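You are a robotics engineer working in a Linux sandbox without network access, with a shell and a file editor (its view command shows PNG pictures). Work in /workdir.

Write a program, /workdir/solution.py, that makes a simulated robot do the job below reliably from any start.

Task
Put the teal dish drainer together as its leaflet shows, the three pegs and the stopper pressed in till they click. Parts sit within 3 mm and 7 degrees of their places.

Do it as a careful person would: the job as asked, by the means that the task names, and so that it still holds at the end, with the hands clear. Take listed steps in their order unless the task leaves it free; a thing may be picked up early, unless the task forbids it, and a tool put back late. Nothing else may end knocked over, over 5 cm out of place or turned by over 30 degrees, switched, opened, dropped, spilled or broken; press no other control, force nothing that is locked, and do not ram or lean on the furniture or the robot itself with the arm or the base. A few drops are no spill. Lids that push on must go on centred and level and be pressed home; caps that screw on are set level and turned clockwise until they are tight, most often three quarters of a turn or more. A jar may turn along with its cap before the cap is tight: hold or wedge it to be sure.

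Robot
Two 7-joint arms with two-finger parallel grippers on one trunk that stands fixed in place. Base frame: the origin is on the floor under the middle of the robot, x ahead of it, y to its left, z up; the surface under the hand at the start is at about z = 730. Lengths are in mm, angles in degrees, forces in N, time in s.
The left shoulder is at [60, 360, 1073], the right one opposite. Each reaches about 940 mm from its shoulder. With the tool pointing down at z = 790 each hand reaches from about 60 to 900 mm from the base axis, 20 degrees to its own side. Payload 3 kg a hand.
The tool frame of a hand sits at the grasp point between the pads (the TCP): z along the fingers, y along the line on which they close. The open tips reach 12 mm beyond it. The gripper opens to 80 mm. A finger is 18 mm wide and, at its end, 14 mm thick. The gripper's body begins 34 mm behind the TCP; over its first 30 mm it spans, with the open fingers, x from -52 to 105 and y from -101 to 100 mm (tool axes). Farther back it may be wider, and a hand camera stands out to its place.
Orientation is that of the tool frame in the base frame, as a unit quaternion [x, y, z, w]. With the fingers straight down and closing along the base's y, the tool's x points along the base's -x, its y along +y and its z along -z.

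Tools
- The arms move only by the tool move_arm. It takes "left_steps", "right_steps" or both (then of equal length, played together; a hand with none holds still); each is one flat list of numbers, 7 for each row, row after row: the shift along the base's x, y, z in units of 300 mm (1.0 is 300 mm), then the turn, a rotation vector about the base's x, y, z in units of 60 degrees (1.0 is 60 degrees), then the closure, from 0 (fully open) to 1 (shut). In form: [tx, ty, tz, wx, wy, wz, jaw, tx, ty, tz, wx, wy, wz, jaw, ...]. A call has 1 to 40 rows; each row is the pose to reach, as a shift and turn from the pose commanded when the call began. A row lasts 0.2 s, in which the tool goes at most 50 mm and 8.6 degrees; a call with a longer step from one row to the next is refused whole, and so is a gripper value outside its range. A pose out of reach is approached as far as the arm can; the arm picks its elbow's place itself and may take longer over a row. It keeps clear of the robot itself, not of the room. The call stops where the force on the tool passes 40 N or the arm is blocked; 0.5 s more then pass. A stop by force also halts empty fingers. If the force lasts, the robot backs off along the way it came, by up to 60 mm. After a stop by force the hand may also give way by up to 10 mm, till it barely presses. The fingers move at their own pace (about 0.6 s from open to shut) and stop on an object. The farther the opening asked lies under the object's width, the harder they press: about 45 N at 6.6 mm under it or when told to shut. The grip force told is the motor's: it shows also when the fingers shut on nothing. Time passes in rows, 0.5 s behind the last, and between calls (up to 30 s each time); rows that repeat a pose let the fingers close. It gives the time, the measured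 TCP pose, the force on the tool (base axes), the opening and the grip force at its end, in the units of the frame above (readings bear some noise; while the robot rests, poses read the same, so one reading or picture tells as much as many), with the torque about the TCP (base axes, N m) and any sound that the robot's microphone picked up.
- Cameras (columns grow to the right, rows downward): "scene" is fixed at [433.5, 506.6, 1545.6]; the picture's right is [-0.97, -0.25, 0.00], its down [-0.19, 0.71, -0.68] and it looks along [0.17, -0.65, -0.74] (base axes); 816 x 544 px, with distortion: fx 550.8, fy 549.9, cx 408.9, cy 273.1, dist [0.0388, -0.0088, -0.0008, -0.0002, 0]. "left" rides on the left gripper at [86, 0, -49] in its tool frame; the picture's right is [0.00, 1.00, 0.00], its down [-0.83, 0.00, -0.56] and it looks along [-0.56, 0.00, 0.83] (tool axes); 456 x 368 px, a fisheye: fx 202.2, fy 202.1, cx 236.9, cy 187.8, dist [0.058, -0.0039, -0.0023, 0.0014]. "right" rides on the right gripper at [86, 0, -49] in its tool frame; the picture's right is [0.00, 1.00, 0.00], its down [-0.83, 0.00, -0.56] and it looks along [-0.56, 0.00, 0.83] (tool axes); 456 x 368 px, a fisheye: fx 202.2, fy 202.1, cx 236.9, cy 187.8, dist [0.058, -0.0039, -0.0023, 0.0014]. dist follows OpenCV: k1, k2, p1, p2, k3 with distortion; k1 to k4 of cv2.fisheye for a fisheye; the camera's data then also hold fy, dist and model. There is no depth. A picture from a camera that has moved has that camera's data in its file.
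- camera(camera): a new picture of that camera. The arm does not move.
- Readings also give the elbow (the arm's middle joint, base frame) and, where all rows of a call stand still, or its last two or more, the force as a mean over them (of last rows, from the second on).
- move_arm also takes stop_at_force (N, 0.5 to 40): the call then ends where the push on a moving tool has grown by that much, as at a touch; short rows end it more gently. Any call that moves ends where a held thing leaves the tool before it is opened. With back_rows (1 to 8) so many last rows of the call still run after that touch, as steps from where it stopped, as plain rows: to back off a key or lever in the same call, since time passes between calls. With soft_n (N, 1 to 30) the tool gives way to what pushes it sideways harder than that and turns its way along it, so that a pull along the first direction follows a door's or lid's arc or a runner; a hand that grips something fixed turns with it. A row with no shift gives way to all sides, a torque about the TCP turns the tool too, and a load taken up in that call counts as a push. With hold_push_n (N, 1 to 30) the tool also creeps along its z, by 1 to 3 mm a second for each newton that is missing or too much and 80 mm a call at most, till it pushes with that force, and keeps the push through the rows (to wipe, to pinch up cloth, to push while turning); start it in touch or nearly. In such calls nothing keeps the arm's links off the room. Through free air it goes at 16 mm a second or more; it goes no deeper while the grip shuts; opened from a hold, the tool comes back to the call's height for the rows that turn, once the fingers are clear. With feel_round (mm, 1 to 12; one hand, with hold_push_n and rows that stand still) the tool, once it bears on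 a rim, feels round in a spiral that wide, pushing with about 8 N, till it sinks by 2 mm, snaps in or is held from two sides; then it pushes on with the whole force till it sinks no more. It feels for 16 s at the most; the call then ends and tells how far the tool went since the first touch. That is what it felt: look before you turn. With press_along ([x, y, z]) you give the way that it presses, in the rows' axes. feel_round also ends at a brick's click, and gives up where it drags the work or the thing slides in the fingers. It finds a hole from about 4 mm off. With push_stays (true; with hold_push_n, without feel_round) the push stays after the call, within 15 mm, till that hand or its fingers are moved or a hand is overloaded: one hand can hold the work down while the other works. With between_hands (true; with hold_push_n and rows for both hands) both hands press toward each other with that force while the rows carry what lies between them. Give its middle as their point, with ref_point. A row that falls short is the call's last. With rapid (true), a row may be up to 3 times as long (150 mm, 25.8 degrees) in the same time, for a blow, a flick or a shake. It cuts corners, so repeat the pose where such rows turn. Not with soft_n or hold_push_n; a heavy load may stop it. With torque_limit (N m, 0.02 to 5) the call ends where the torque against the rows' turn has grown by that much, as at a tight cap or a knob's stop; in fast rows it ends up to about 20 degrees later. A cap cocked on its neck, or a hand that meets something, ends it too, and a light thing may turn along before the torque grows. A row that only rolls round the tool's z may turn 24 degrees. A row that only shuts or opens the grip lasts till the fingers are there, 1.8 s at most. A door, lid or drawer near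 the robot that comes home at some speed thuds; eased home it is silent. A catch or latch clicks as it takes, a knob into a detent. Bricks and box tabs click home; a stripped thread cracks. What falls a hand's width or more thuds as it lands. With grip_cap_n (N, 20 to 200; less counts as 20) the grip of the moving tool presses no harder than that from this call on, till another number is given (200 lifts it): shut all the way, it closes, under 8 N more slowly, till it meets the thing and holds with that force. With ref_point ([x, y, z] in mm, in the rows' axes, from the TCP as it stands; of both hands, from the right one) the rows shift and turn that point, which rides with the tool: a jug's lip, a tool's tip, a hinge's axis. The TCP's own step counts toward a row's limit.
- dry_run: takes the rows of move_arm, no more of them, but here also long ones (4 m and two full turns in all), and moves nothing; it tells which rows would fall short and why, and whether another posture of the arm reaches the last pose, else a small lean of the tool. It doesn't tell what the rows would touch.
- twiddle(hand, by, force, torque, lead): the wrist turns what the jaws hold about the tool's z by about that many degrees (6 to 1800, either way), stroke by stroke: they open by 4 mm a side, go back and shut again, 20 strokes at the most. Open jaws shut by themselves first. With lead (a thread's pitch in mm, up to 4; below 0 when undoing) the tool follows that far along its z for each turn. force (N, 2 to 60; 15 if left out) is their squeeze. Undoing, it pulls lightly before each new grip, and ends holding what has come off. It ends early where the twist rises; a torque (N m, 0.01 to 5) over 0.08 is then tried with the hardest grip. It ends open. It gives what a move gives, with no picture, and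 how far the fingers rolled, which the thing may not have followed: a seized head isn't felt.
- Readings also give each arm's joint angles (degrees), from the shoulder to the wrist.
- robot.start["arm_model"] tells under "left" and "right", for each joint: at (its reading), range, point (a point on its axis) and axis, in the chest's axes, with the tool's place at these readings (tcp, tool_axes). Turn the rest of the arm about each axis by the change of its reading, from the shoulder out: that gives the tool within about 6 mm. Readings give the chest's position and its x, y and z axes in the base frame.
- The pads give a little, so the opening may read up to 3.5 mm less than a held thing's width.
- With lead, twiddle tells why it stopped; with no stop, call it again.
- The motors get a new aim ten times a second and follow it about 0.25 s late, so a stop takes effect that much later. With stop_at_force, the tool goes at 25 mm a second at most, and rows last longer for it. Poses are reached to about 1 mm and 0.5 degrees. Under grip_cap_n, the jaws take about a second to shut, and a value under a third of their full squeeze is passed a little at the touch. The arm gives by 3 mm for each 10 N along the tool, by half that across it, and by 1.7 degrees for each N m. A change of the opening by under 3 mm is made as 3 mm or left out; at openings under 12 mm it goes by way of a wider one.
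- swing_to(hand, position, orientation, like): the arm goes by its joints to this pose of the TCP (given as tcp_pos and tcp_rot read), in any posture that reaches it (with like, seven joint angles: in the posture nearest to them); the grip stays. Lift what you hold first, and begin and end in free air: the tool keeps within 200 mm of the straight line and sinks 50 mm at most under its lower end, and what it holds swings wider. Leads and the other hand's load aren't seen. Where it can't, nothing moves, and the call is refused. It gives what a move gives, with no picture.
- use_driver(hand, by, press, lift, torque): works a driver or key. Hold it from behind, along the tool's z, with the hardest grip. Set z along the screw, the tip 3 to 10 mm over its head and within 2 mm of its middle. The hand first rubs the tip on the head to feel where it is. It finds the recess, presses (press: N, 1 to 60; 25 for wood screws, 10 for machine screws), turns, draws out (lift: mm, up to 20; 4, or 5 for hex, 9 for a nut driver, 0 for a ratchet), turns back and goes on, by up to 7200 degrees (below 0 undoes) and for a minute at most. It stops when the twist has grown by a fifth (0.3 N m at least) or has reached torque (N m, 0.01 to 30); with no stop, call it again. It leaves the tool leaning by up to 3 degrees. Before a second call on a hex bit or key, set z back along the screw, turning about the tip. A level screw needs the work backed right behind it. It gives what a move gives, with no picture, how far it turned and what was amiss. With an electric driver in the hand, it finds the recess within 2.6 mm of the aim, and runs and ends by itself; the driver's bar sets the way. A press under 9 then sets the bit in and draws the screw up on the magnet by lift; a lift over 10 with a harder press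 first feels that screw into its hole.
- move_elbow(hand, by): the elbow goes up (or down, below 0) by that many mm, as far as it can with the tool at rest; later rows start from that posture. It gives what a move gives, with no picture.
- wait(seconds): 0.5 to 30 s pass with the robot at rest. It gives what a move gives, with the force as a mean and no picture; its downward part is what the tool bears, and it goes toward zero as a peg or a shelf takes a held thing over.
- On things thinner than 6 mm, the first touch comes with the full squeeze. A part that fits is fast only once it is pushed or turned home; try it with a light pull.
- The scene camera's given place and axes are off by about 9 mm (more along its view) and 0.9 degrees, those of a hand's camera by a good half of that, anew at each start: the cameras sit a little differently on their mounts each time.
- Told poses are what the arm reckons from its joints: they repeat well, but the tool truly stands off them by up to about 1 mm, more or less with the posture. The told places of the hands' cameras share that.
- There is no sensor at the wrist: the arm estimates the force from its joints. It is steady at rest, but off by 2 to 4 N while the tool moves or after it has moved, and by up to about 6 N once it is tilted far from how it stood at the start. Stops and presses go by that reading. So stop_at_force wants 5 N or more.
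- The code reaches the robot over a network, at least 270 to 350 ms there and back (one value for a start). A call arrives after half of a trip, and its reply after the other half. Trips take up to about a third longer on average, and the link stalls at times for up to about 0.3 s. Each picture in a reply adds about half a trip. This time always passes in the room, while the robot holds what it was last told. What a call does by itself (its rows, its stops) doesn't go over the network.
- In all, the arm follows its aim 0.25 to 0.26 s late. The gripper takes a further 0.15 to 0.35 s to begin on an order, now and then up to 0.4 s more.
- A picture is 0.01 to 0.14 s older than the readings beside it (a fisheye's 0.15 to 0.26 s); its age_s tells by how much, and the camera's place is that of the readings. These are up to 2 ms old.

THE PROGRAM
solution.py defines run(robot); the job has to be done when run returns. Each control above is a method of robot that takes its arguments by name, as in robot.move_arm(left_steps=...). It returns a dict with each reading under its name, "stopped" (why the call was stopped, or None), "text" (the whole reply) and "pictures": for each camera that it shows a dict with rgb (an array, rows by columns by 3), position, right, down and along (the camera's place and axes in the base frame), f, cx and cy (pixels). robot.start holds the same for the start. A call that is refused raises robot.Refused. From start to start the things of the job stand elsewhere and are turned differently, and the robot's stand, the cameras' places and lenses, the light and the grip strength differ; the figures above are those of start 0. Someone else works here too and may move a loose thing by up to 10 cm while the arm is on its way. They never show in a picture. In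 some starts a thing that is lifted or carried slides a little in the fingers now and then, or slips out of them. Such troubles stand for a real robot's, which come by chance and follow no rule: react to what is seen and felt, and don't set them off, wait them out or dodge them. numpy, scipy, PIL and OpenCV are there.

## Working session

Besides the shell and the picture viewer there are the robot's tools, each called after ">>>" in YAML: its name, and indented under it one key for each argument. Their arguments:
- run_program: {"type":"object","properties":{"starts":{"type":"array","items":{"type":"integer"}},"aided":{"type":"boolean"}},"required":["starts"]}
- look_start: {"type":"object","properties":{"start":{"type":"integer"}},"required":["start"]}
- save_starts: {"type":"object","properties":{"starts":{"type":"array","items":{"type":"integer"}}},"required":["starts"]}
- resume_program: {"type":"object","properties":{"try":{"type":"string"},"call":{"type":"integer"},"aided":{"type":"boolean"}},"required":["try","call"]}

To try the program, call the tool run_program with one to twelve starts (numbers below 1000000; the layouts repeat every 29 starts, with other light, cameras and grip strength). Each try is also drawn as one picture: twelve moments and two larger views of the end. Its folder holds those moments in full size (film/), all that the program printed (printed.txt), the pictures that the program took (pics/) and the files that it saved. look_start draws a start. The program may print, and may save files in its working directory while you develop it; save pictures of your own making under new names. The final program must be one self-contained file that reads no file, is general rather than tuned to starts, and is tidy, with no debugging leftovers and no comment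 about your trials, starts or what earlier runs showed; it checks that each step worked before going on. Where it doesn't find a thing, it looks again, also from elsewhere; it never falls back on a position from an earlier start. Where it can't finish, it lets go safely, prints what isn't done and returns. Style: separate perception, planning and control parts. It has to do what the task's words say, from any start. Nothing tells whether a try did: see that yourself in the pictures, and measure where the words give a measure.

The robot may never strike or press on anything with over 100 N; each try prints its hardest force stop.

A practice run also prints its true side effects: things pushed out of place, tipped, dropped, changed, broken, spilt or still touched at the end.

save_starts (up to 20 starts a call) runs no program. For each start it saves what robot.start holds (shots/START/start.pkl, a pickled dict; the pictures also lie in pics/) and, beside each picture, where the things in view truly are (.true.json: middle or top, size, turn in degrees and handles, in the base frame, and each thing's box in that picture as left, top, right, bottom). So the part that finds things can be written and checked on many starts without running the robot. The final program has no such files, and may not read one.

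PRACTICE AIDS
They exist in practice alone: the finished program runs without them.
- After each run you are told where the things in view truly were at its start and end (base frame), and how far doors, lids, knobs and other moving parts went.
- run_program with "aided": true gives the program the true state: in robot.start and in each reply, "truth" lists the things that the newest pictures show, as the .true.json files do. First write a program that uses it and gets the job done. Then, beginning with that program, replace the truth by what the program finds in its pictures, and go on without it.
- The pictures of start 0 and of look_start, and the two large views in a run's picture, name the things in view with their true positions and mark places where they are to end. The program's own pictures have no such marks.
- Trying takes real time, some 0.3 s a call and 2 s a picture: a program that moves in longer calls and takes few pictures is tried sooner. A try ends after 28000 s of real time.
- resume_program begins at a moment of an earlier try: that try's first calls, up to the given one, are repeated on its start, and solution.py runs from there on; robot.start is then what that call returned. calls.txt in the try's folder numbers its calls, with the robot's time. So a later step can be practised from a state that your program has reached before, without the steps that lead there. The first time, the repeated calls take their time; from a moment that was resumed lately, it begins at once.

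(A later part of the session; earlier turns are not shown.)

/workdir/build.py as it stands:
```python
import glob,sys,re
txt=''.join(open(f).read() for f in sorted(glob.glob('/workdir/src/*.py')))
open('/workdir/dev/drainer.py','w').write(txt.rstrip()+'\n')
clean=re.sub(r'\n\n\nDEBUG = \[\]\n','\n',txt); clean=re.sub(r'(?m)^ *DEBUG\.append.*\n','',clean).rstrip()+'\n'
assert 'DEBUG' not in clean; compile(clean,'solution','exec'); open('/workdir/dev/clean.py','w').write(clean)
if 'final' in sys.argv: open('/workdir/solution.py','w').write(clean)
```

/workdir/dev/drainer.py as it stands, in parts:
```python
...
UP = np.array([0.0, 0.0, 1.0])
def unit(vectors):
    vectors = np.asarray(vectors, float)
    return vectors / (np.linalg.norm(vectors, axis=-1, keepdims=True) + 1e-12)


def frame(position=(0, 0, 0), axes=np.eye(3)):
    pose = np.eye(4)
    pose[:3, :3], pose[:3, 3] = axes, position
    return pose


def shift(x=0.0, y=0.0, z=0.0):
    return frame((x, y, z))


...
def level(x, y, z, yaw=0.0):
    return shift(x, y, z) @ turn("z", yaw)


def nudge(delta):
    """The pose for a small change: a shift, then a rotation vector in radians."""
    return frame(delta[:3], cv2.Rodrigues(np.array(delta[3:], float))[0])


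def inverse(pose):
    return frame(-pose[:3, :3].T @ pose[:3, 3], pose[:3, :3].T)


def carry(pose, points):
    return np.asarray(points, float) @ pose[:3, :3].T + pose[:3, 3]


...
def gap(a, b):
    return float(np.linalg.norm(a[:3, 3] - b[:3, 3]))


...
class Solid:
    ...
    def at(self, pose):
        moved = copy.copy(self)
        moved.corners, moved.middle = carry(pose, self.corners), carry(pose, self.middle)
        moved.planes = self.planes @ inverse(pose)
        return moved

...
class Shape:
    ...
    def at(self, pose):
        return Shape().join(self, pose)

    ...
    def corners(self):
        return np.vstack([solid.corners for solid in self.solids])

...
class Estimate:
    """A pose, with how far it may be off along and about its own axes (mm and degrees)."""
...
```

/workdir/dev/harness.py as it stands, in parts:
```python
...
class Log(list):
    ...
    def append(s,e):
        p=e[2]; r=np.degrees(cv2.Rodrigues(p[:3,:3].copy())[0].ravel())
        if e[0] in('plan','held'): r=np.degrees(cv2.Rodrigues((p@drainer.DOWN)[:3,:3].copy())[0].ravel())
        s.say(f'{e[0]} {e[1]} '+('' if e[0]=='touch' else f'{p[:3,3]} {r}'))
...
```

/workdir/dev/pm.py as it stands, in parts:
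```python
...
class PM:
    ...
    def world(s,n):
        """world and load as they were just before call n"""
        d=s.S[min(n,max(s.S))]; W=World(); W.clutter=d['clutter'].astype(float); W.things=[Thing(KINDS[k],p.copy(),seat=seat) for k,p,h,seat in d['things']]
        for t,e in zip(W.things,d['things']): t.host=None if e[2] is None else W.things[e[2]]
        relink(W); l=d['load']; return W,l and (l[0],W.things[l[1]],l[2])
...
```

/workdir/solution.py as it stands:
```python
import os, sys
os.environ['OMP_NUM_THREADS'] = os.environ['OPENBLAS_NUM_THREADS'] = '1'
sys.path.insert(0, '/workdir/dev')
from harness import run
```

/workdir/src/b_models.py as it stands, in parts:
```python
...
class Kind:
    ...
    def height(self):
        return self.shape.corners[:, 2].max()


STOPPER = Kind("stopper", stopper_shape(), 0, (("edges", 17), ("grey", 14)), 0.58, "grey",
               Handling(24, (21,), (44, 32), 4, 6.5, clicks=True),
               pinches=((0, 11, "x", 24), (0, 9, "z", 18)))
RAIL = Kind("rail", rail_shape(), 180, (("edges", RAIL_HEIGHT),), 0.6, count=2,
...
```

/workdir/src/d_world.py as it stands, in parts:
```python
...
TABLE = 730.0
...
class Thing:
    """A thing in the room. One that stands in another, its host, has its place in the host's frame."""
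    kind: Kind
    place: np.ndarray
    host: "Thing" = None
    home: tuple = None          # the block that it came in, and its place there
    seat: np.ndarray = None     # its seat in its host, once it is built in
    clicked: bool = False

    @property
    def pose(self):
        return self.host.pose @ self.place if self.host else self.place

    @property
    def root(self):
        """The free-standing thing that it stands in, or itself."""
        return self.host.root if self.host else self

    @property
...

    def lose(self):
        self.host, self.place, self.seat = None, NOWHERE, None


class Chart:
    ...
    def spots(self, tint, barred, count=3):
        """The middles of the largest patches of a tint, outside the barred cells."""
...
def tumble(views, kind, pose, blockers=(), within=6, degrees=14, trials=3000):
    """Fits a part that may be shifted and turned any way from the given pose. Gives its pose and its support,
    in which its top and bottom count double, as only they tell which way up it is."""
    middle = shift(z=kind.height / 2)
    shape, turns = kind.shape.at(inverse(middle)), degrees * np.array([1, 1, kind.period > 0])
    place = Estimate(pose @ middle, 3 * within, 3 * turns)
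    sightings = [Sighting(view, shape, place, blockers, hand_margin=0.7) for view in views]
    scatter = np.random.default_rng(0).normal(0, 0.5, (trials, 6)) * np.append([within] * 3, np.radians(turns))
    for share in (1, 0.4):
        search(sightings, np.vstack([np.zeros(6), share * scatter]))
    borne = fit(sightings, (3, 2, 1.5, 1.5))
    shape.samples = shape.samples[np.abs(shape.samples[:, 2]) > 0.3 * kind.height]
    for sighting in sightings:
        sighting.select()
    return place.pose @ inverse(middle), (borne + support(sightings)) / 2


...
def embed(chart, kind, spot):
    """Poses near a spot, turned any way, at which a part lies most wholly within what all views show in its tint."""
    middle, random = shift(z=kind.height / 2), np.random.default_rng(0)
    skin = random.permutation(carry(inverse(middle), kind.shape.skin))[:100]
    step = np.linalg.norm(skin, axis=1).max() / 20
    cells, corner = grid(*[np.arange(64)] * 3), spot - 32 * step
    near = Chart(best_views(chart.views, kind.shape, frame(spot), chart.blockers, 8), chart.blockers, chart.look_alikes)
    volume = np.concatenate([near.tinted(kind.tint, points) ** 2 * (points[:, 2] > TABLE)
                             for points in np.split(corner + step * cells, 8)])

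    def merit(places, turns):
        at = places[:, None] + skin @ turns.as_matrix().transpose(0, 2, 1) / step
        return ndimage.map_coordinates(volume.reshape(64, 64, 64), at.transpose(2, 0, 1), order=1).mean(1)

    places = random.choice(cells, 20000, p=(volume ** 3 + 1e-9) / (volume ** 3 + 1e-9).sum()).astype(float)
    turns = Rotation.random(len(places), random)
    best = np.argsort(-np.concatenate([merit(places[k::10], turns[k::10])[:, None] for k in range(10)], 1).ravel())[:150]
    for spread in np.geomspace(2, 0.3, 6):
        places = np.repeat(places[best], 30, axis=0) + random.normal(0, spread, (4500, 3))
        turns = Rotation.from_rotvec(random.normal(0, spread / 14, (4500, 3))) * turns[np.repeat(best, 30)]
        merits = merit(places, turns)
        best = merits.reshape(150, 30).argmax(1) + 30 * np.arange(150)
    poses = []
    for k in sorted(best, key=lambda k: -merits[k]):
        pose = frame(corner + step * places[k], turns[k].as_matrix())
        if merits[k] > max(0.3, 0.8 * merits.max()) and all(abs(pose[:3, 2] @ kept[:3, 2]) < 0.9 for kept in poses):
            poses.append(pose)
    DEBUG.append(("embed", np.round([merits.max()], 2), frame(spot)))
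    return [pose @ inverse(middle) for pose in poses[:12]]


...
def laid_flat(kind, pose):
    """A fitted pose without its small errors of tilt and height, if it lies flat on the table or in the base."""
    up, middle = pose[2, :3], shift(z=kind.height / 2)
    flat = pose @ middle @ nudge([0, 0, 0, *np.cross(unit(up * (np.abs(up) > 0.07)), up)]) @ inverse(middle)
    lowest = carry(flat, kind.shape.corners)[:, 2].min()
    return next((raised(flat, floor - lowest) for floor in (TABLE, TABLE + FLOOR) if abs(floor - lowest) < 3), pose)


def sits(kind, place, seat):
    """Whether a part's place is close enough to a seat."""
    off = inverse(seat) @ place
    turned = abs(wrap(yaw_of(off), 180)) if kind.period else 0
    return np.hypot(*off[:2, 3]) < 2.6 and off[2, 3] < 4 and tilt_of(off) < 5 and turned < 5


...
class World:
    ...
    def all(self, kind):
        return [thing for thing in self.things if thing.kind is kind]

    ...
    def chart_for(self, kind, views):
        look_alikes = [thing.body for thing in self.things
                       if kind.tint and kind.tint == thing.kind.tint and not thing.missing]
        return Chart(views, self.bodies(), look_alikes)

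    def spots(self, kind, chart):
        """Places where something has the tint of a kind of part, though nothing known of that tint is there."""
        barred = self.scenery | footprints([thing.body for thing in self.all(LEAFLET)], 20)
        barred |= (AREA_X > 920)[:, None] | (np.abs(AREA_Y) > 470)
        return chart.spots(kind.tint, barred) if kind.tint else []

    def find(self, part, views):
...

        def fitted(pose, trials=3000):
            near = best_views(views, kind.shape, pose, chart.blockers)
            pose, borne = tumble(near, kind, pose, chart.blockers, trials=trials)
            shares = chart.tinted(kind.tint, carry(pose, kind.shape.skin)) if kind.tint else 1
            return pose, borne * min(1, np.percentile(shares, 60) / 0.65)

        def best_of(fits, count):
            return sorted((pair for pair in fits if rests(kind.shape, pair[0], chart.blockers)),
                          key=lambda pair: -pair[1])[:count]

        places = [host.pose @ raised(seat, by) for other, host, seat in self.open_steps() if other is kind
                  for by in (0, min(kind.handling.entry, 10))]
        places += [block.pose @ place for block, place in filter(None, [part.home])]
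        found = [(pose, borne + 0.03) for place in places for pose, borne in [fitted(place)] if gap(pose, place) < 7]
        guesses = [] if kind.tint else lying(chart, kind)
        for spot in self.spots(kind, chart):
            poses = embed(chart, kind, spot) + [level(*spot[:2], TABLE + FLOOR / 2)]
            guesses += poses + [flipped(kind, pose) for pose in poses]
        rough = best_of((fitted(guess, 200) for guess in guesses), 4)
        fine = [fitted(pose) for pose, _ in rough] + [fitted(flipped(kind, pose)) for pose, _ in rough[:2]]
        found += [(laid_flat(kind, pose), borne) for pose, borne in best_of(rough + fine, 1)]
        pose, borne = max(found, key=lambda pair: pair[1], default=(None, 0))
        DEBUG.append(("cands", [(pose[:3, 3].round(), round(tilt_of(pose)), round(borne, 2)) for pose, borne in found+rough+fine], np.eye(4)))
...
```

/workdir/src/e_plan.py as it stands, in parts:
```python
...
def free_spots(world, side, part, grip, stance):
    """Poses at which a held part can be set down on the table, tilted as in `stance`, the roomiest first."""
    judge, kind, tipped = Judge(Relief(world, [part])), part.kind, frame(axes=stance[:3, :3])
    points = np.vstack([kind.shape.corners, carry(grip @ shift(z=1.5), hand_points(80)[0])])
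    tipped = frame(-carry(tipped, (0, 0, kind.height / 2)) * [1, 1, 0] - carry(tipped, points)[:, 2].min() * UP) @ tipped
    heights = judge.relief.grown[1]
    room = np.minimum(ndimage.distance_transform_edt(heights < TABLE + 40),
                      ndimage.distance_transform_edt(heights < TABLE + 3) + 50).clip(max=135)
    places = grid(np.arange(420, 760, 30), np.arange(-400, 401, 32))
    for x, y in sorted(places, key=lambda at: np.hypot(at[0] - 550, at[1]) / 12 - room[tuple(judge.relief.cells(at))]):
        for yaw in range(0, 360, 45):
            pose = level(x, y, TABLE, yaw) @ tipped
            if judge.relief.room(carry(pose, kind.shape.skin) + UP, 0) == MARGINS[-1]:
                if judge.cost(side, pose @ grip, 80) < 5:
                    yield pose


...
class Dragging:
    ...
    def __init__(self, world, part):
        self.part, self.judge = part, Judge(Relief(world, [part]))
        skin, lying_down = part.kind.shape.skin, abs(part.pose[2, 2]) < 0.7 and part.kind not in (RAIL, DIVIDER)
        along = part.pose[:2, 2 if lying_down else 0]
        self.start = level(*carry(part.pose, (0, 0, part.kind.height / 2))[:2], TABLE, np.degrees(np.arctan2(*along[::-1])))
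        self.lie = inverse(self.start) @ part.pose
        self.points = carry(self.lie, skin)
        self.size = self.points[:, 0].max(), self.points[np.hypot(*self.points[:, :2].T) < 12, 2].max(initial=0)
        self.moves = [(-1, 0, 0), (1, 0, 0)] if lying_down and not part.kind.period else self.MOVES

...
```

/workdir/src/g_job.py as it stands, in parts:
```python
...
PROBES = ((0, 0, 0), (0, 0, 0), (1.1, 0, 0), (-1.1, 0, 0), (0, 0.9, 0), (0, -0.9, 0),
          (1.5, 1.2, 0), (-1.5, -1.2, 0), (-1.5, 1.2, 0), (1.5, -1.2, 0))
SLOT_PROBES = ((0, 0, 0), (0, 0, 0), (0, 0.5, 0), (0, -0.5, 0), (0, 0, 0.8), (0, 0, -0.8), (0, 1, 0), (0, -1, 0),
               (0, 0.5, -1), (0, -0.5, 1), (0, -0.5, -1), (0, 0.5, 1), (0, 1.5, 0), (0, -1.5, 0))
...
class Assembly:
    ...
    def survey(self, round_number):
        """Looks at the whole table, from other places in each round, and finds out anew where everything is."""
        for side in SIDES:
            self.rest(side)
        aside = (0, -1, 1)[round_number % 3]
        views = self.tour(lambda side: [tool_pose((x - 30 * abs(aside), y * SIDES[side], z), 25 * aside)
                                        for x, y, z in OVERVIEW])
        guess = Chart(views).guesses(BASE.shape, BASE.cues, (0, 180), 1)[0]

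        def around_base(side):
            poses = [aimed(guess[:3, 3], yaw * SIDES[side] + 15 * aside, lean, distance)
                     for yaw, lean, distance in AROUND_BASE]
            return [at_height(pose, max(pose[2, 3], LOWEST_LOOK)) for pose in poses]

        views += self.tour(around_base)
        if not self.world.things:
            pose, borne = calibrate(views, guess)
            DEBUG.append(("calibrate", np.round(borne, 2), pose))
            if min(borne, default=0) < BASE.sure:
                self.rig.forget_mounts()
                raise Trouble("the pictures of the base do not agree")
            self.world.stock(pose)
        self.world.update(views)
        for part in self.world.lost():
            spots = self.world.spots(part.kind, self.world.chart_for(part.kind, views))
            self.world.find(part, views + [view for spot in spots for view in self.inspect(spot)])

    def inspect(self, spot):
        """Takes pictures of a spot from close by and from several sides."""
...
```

```bash
cd /workdir && python3 - <<'EOF'
def sub(f,a,b,n=1):
    s=open(f).read(); assert s.count(a)>=1,(f,a); open(f,'w').write(s.replace(a,b,n))
F='src/d_world.py'
sub(F,'''    clicked: bool = False

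''','''    clicked: bool = False
    lost_at: np.ndarray = None  # where its middle was when it was last seen

''')
sub(F,'''    def lose(self):
''','''    def lose(self):
        if not self.missing:
            self.lost_at = carry(self.pose, self.kind.middle[:3, 3])
''')
sub(F,'''    off = inverse(seat) @ place
''','''    off = inverse(seat @ kind.middle) @ place @ kind.middle
''')
sub(F,'''        def fitted(pose, trials=3000):''','''        def fitted(pose, trials=3000, hidden_share=0.6):''')
sub(F,'''np.percentile(shares, 60) / 0.65''','''np.quantile(shares, hidden_share) / 0.65''')
sub(F,'''        found = [(pose, borne + 0.03) for place in places for pose, borne in [fitted(place)] if gap(pose, place) < 7]
''','''        found = [(pose, borne + 0.03) for place in places for pose, borne in [fitted(place, hidden_share=0.9)]
                 if gap(pose, place) < 7]
''')
sub(F,'''    middle = shift(z=kind.height / 2)
    shape, turns = kind.shape.at(inverse(middle)), degrees * np.array([1, 1, kind.period > 0])
    place = Estimate(pose @ middle, 3 * within, 3 * turns)''','''    shape, turns = kind.shape.at(inverse(kind.middle)), degrees * np.array([1, 1, kind.period > 0])
    place = Estimate(pose @ kind.middle, 3 * within, 3 * turns)''')
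sub(F,'return place.pose @ inverse(middle), (borne','return place.pose @ inverse(kind.middle), (borne')
sub(F,'''    middle, random = shift(z=kind.height / 2), np.random.default_rng(0)
    skin = random.permutation(carry(inverse(middle), kind.shape.skin))[:100]''','''    random = np.random.default_rng(0)
    skin = random.permutation(carry(inverse(kind.middle), kind.shape.skin))[:100]''')
sub(F,'return [pose @ inverse(middle) for pose in poses[:12]]','return [pose @ inverse(kind.middle) for pose in poses[:12]]')
sub(F,'''    up, middle = pose[2, :3], shift(z=kind.height / 2)
    flat = pose @ middle @ nudge([0, 0, 0, *np.cross(unit(up * (np.abs(up) > 0.07)), up)]) @ inverse(middle)''','''    up = pose[2, :3]
    flat = pose @ kind.middle @ nudge([0, 0, 0, *np.cross(unit(up * (np.abs(up) > 0.07)), up)]) @ inverse(kind.middle)''')
sub(F,'''    places = random.choice(cells, 20000, p=(volume ** 3 + 1e-9) / (volume ** 3 + 1e-9).sum()).astype(float)
    turns = Rotation.random(len(places), random)
    best = np.argsort(-np.concatenate([merit(places[k::10], turns[k::10])[:, None] for k in range(10)], 1).ravel())[:150]
''','''    places = random.choice(cells, 20000, p=(volume ** 3 + 1e-9) / (volume ** 3 + 1e-9).sum()).astype(float)
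    turns = Rotation.random(len(places), random)
    best = np.argsort(-merit(places, turns))[:150]
''')
sub('src/b_models.py','''        return self.shape.corners[:, 2].max()
''','''        return self.shape.corners[:, 2].max()

    @property
    def middle(self):
        return shift(z=self.height / 2)
''')
F='src/e_plan.py'
sub(F,'''    tipped = frame(-carry(tipped, (0, 0, kind.height / 2)) * [1, 1, 0] - carry(tipped, points)[:, 2].min() * UP) @ tipped
''','''    tipped[:3, 3] = -np.append((tipped @ kind.middle)[:2, 3], carry(tipped, points)[:, 2].min())
''')
sub(F,'''level(*carry(part.pose, (0, 0, part.kind.height / 2))[:2], TABLE, np.degrees''','''level(*(part.pose @ part.kind.middle)[:2, 3], TABLE, np.degrees''')
F='src/g_job.py'
sub(F,'''            spots = self.world.spots(part.kind, self.world.chart_for(part.kind, views))
''','''            spots = self.world.spots(part.kind, self.world.chart_for(part.kind, views))
            if part.lost_at is not None and all(np.linalg.norm((spot - part.lost_at)[:2]) > 60 for spot in spots):
                spots.append(part.lost_at)
''')
sub(F,'''(1.5, -1.2, 0))
SLOT''','''(1.5, -1.2, 0), (2.4, 0, 0), (-2.4, 0, 0), (0, 2, 0), (0, -2, 0))
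SLOT''')
EOF
python3 build.py; grep -n "place is NOWHERE\|lose()" src/*.py | cut -c1-140; cat dev/tools.py | head -40
```

```text
src/d_world.py:42:        return self.root.place is NOWHERE
src/d_world.py:317:        return [thing for thing in self.things if thing.kind.handling and thing.place is NOWHERE]
src/d_world.py:354:                thing.lose()
src/d_world.py:360:                    thing.lose()
src/g_job.py:163:        part.lose()
src/g_job.py:328:            part.lose()
src/g_job.py:423:            part.lose()
import sys,pickle,time; sys.path.insert(0,'/workdir/dev')
from drainer import *
np.set_printoptions(precision=2,suppress=True,linewidth=160)
def toolpose(st,h): return frame(st[h+'_tcp_pos'],Rotation.from_quat(st[h+'_tcp_rot']).as_matrix())
def survey(run):
    L=pickle.load(open(run+'/log.pkl','rb')); M={h:Estimate(np.eye(4),5,.6) for h in('left','right')}; V=[]; th={}
    for l in L:
        for t in l['truth'] or []: th[(t['name'],tuple(t['centre']))]=t
        if l['cam']=='scene': continue
        h=l['cam']; v=View(l['pic'],M[h],[(hand_shape(round(l["state"][h+"_grip_width"]),True),toolpose(l['state'],h))]); v.tag=l['tag']; v.side=h; V.append(v)
    return V,M,list(th.values())
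def tpose(t): return level(t['centre'][0],t['centre'][1],t['foot_top_z'][0],t['yaw'])
def show(view,sightings=(),sc=3,crop=True,pad=30):
    im=view.picture['rgb'][:,:,::-1].astype(float); im=(255*(im/np.percentile(im,99.8)).clip(0,1)**.8).astype(np.uint8)
    im=cv2.resize(im,None,fx=sc,fy=sc,interpolation=cv2.INTER_CUBIC); Q=[]
    for s in sightings:
        s.select()
        if not len(s.points): continue
        s.match(2.5); q=(s.project()[0]+.5)*sc-.5; Q.append(q)
        for u,w,o in zip(q,s.weights,s.offsets): cv2.circle(im,(int(u[0]*8),int(u[1]*8)),8,(0,255,0) if w>.1 and abs(o)<.8 else (0,0,255),-1,cv2.LINE_AA,3)
    if crop and Q:
        q=np.vstack(Q); a=np.maximum(q.min(0)-pad,0).astype(int); b=(q.max(0)+pad).astype(int); im=im[a[1]:b[1],a[0]:b[0]]
    return im[::-1,::-1].copy()
def tile(ims,W=1600):
    rows=[];cur=[];x=0
    for im in ims:
        if x+im.shape[1]>W and cur: rows.append(cur);cur=[];x=0
        cur.append(im[:,:W]);x+=im.shape[1]
    rows.append(cur); out=[]
    for r in rows:
        h=max(i.shape[0] for i in r); o=np.zeros((h,W,3),np.uint8); x=0
        for i in r: o[:i.shape[0],x:x+i.shape[1]]=i; x+=i.shape[1]
        out.append(o)
    return np.vstack(out)
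def calibrated(run):
    V,M,T=survey(run)
    tb=[t for t in T if t['name']=='drainer base'][0]
    B=Estimate(tpose(tb),(20,20,2),(.05,.05,10))
    fit([Sighting(v,BASE_OUTLINE,B,hand_margin=8) for v in V],(20,12,8,4),'teal')
    for v in V: v.slack=Estimate(np.eye(4),.3,.05)
```

```bash
cd /workdir && wc -l src/* && ls dev | head -80 && cat build.py
```

```text
   285 src/a_head.py
   221 src/b_models.py
   229 src/c_vision.py
   518 src/d_world.py
   542 src/e_plan.py
   123 src/f_rig.py
   471 src/g_job.py
  2389 total
__pycache__
calls.py
cam.py
clean.py
drainer.py
drainer_old.py
drops.txt
drops_024.txt
ex.py
fitdev.py
gbase.py
harness.py
inhand.py
mkworlds.py
parfit.py
ph.py
pm.py
probes.py
sheet.py
slips.py
sol_dev.py
summ.py
t_fall.py
t_find.py
t_find2.py
t_held.py
t_plan.py
t_reg.py
t_reg2.py
t_resc.py
t_world.py
tools.py
top.py
tr.py
v_fall.py
v_spots.py
v_world.py
zoom.py
import glob,sys,re
txt=''.join(open(f).read() for f in sorted(glob.glob('/workdir/src/*.py')))
open('/workdir/dev/drainer.py','w').write(txt.rstrip()+'\n')
clean=re.sub(r'\n\n\nDEBUG = \[\]\n','\n',txt); clean=re.sub(r'(?m)^ *DEBUG\.append.*\n','',clean).rstrip()+'\n'
assert 'DEBUG' not in clean; compile(clean,'solution','exec'); open('/workdir/dev/clean.py','w').write(clean)
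if 'final' in sys.argv: open('/workdir/solution.py','w').write(clean)
```

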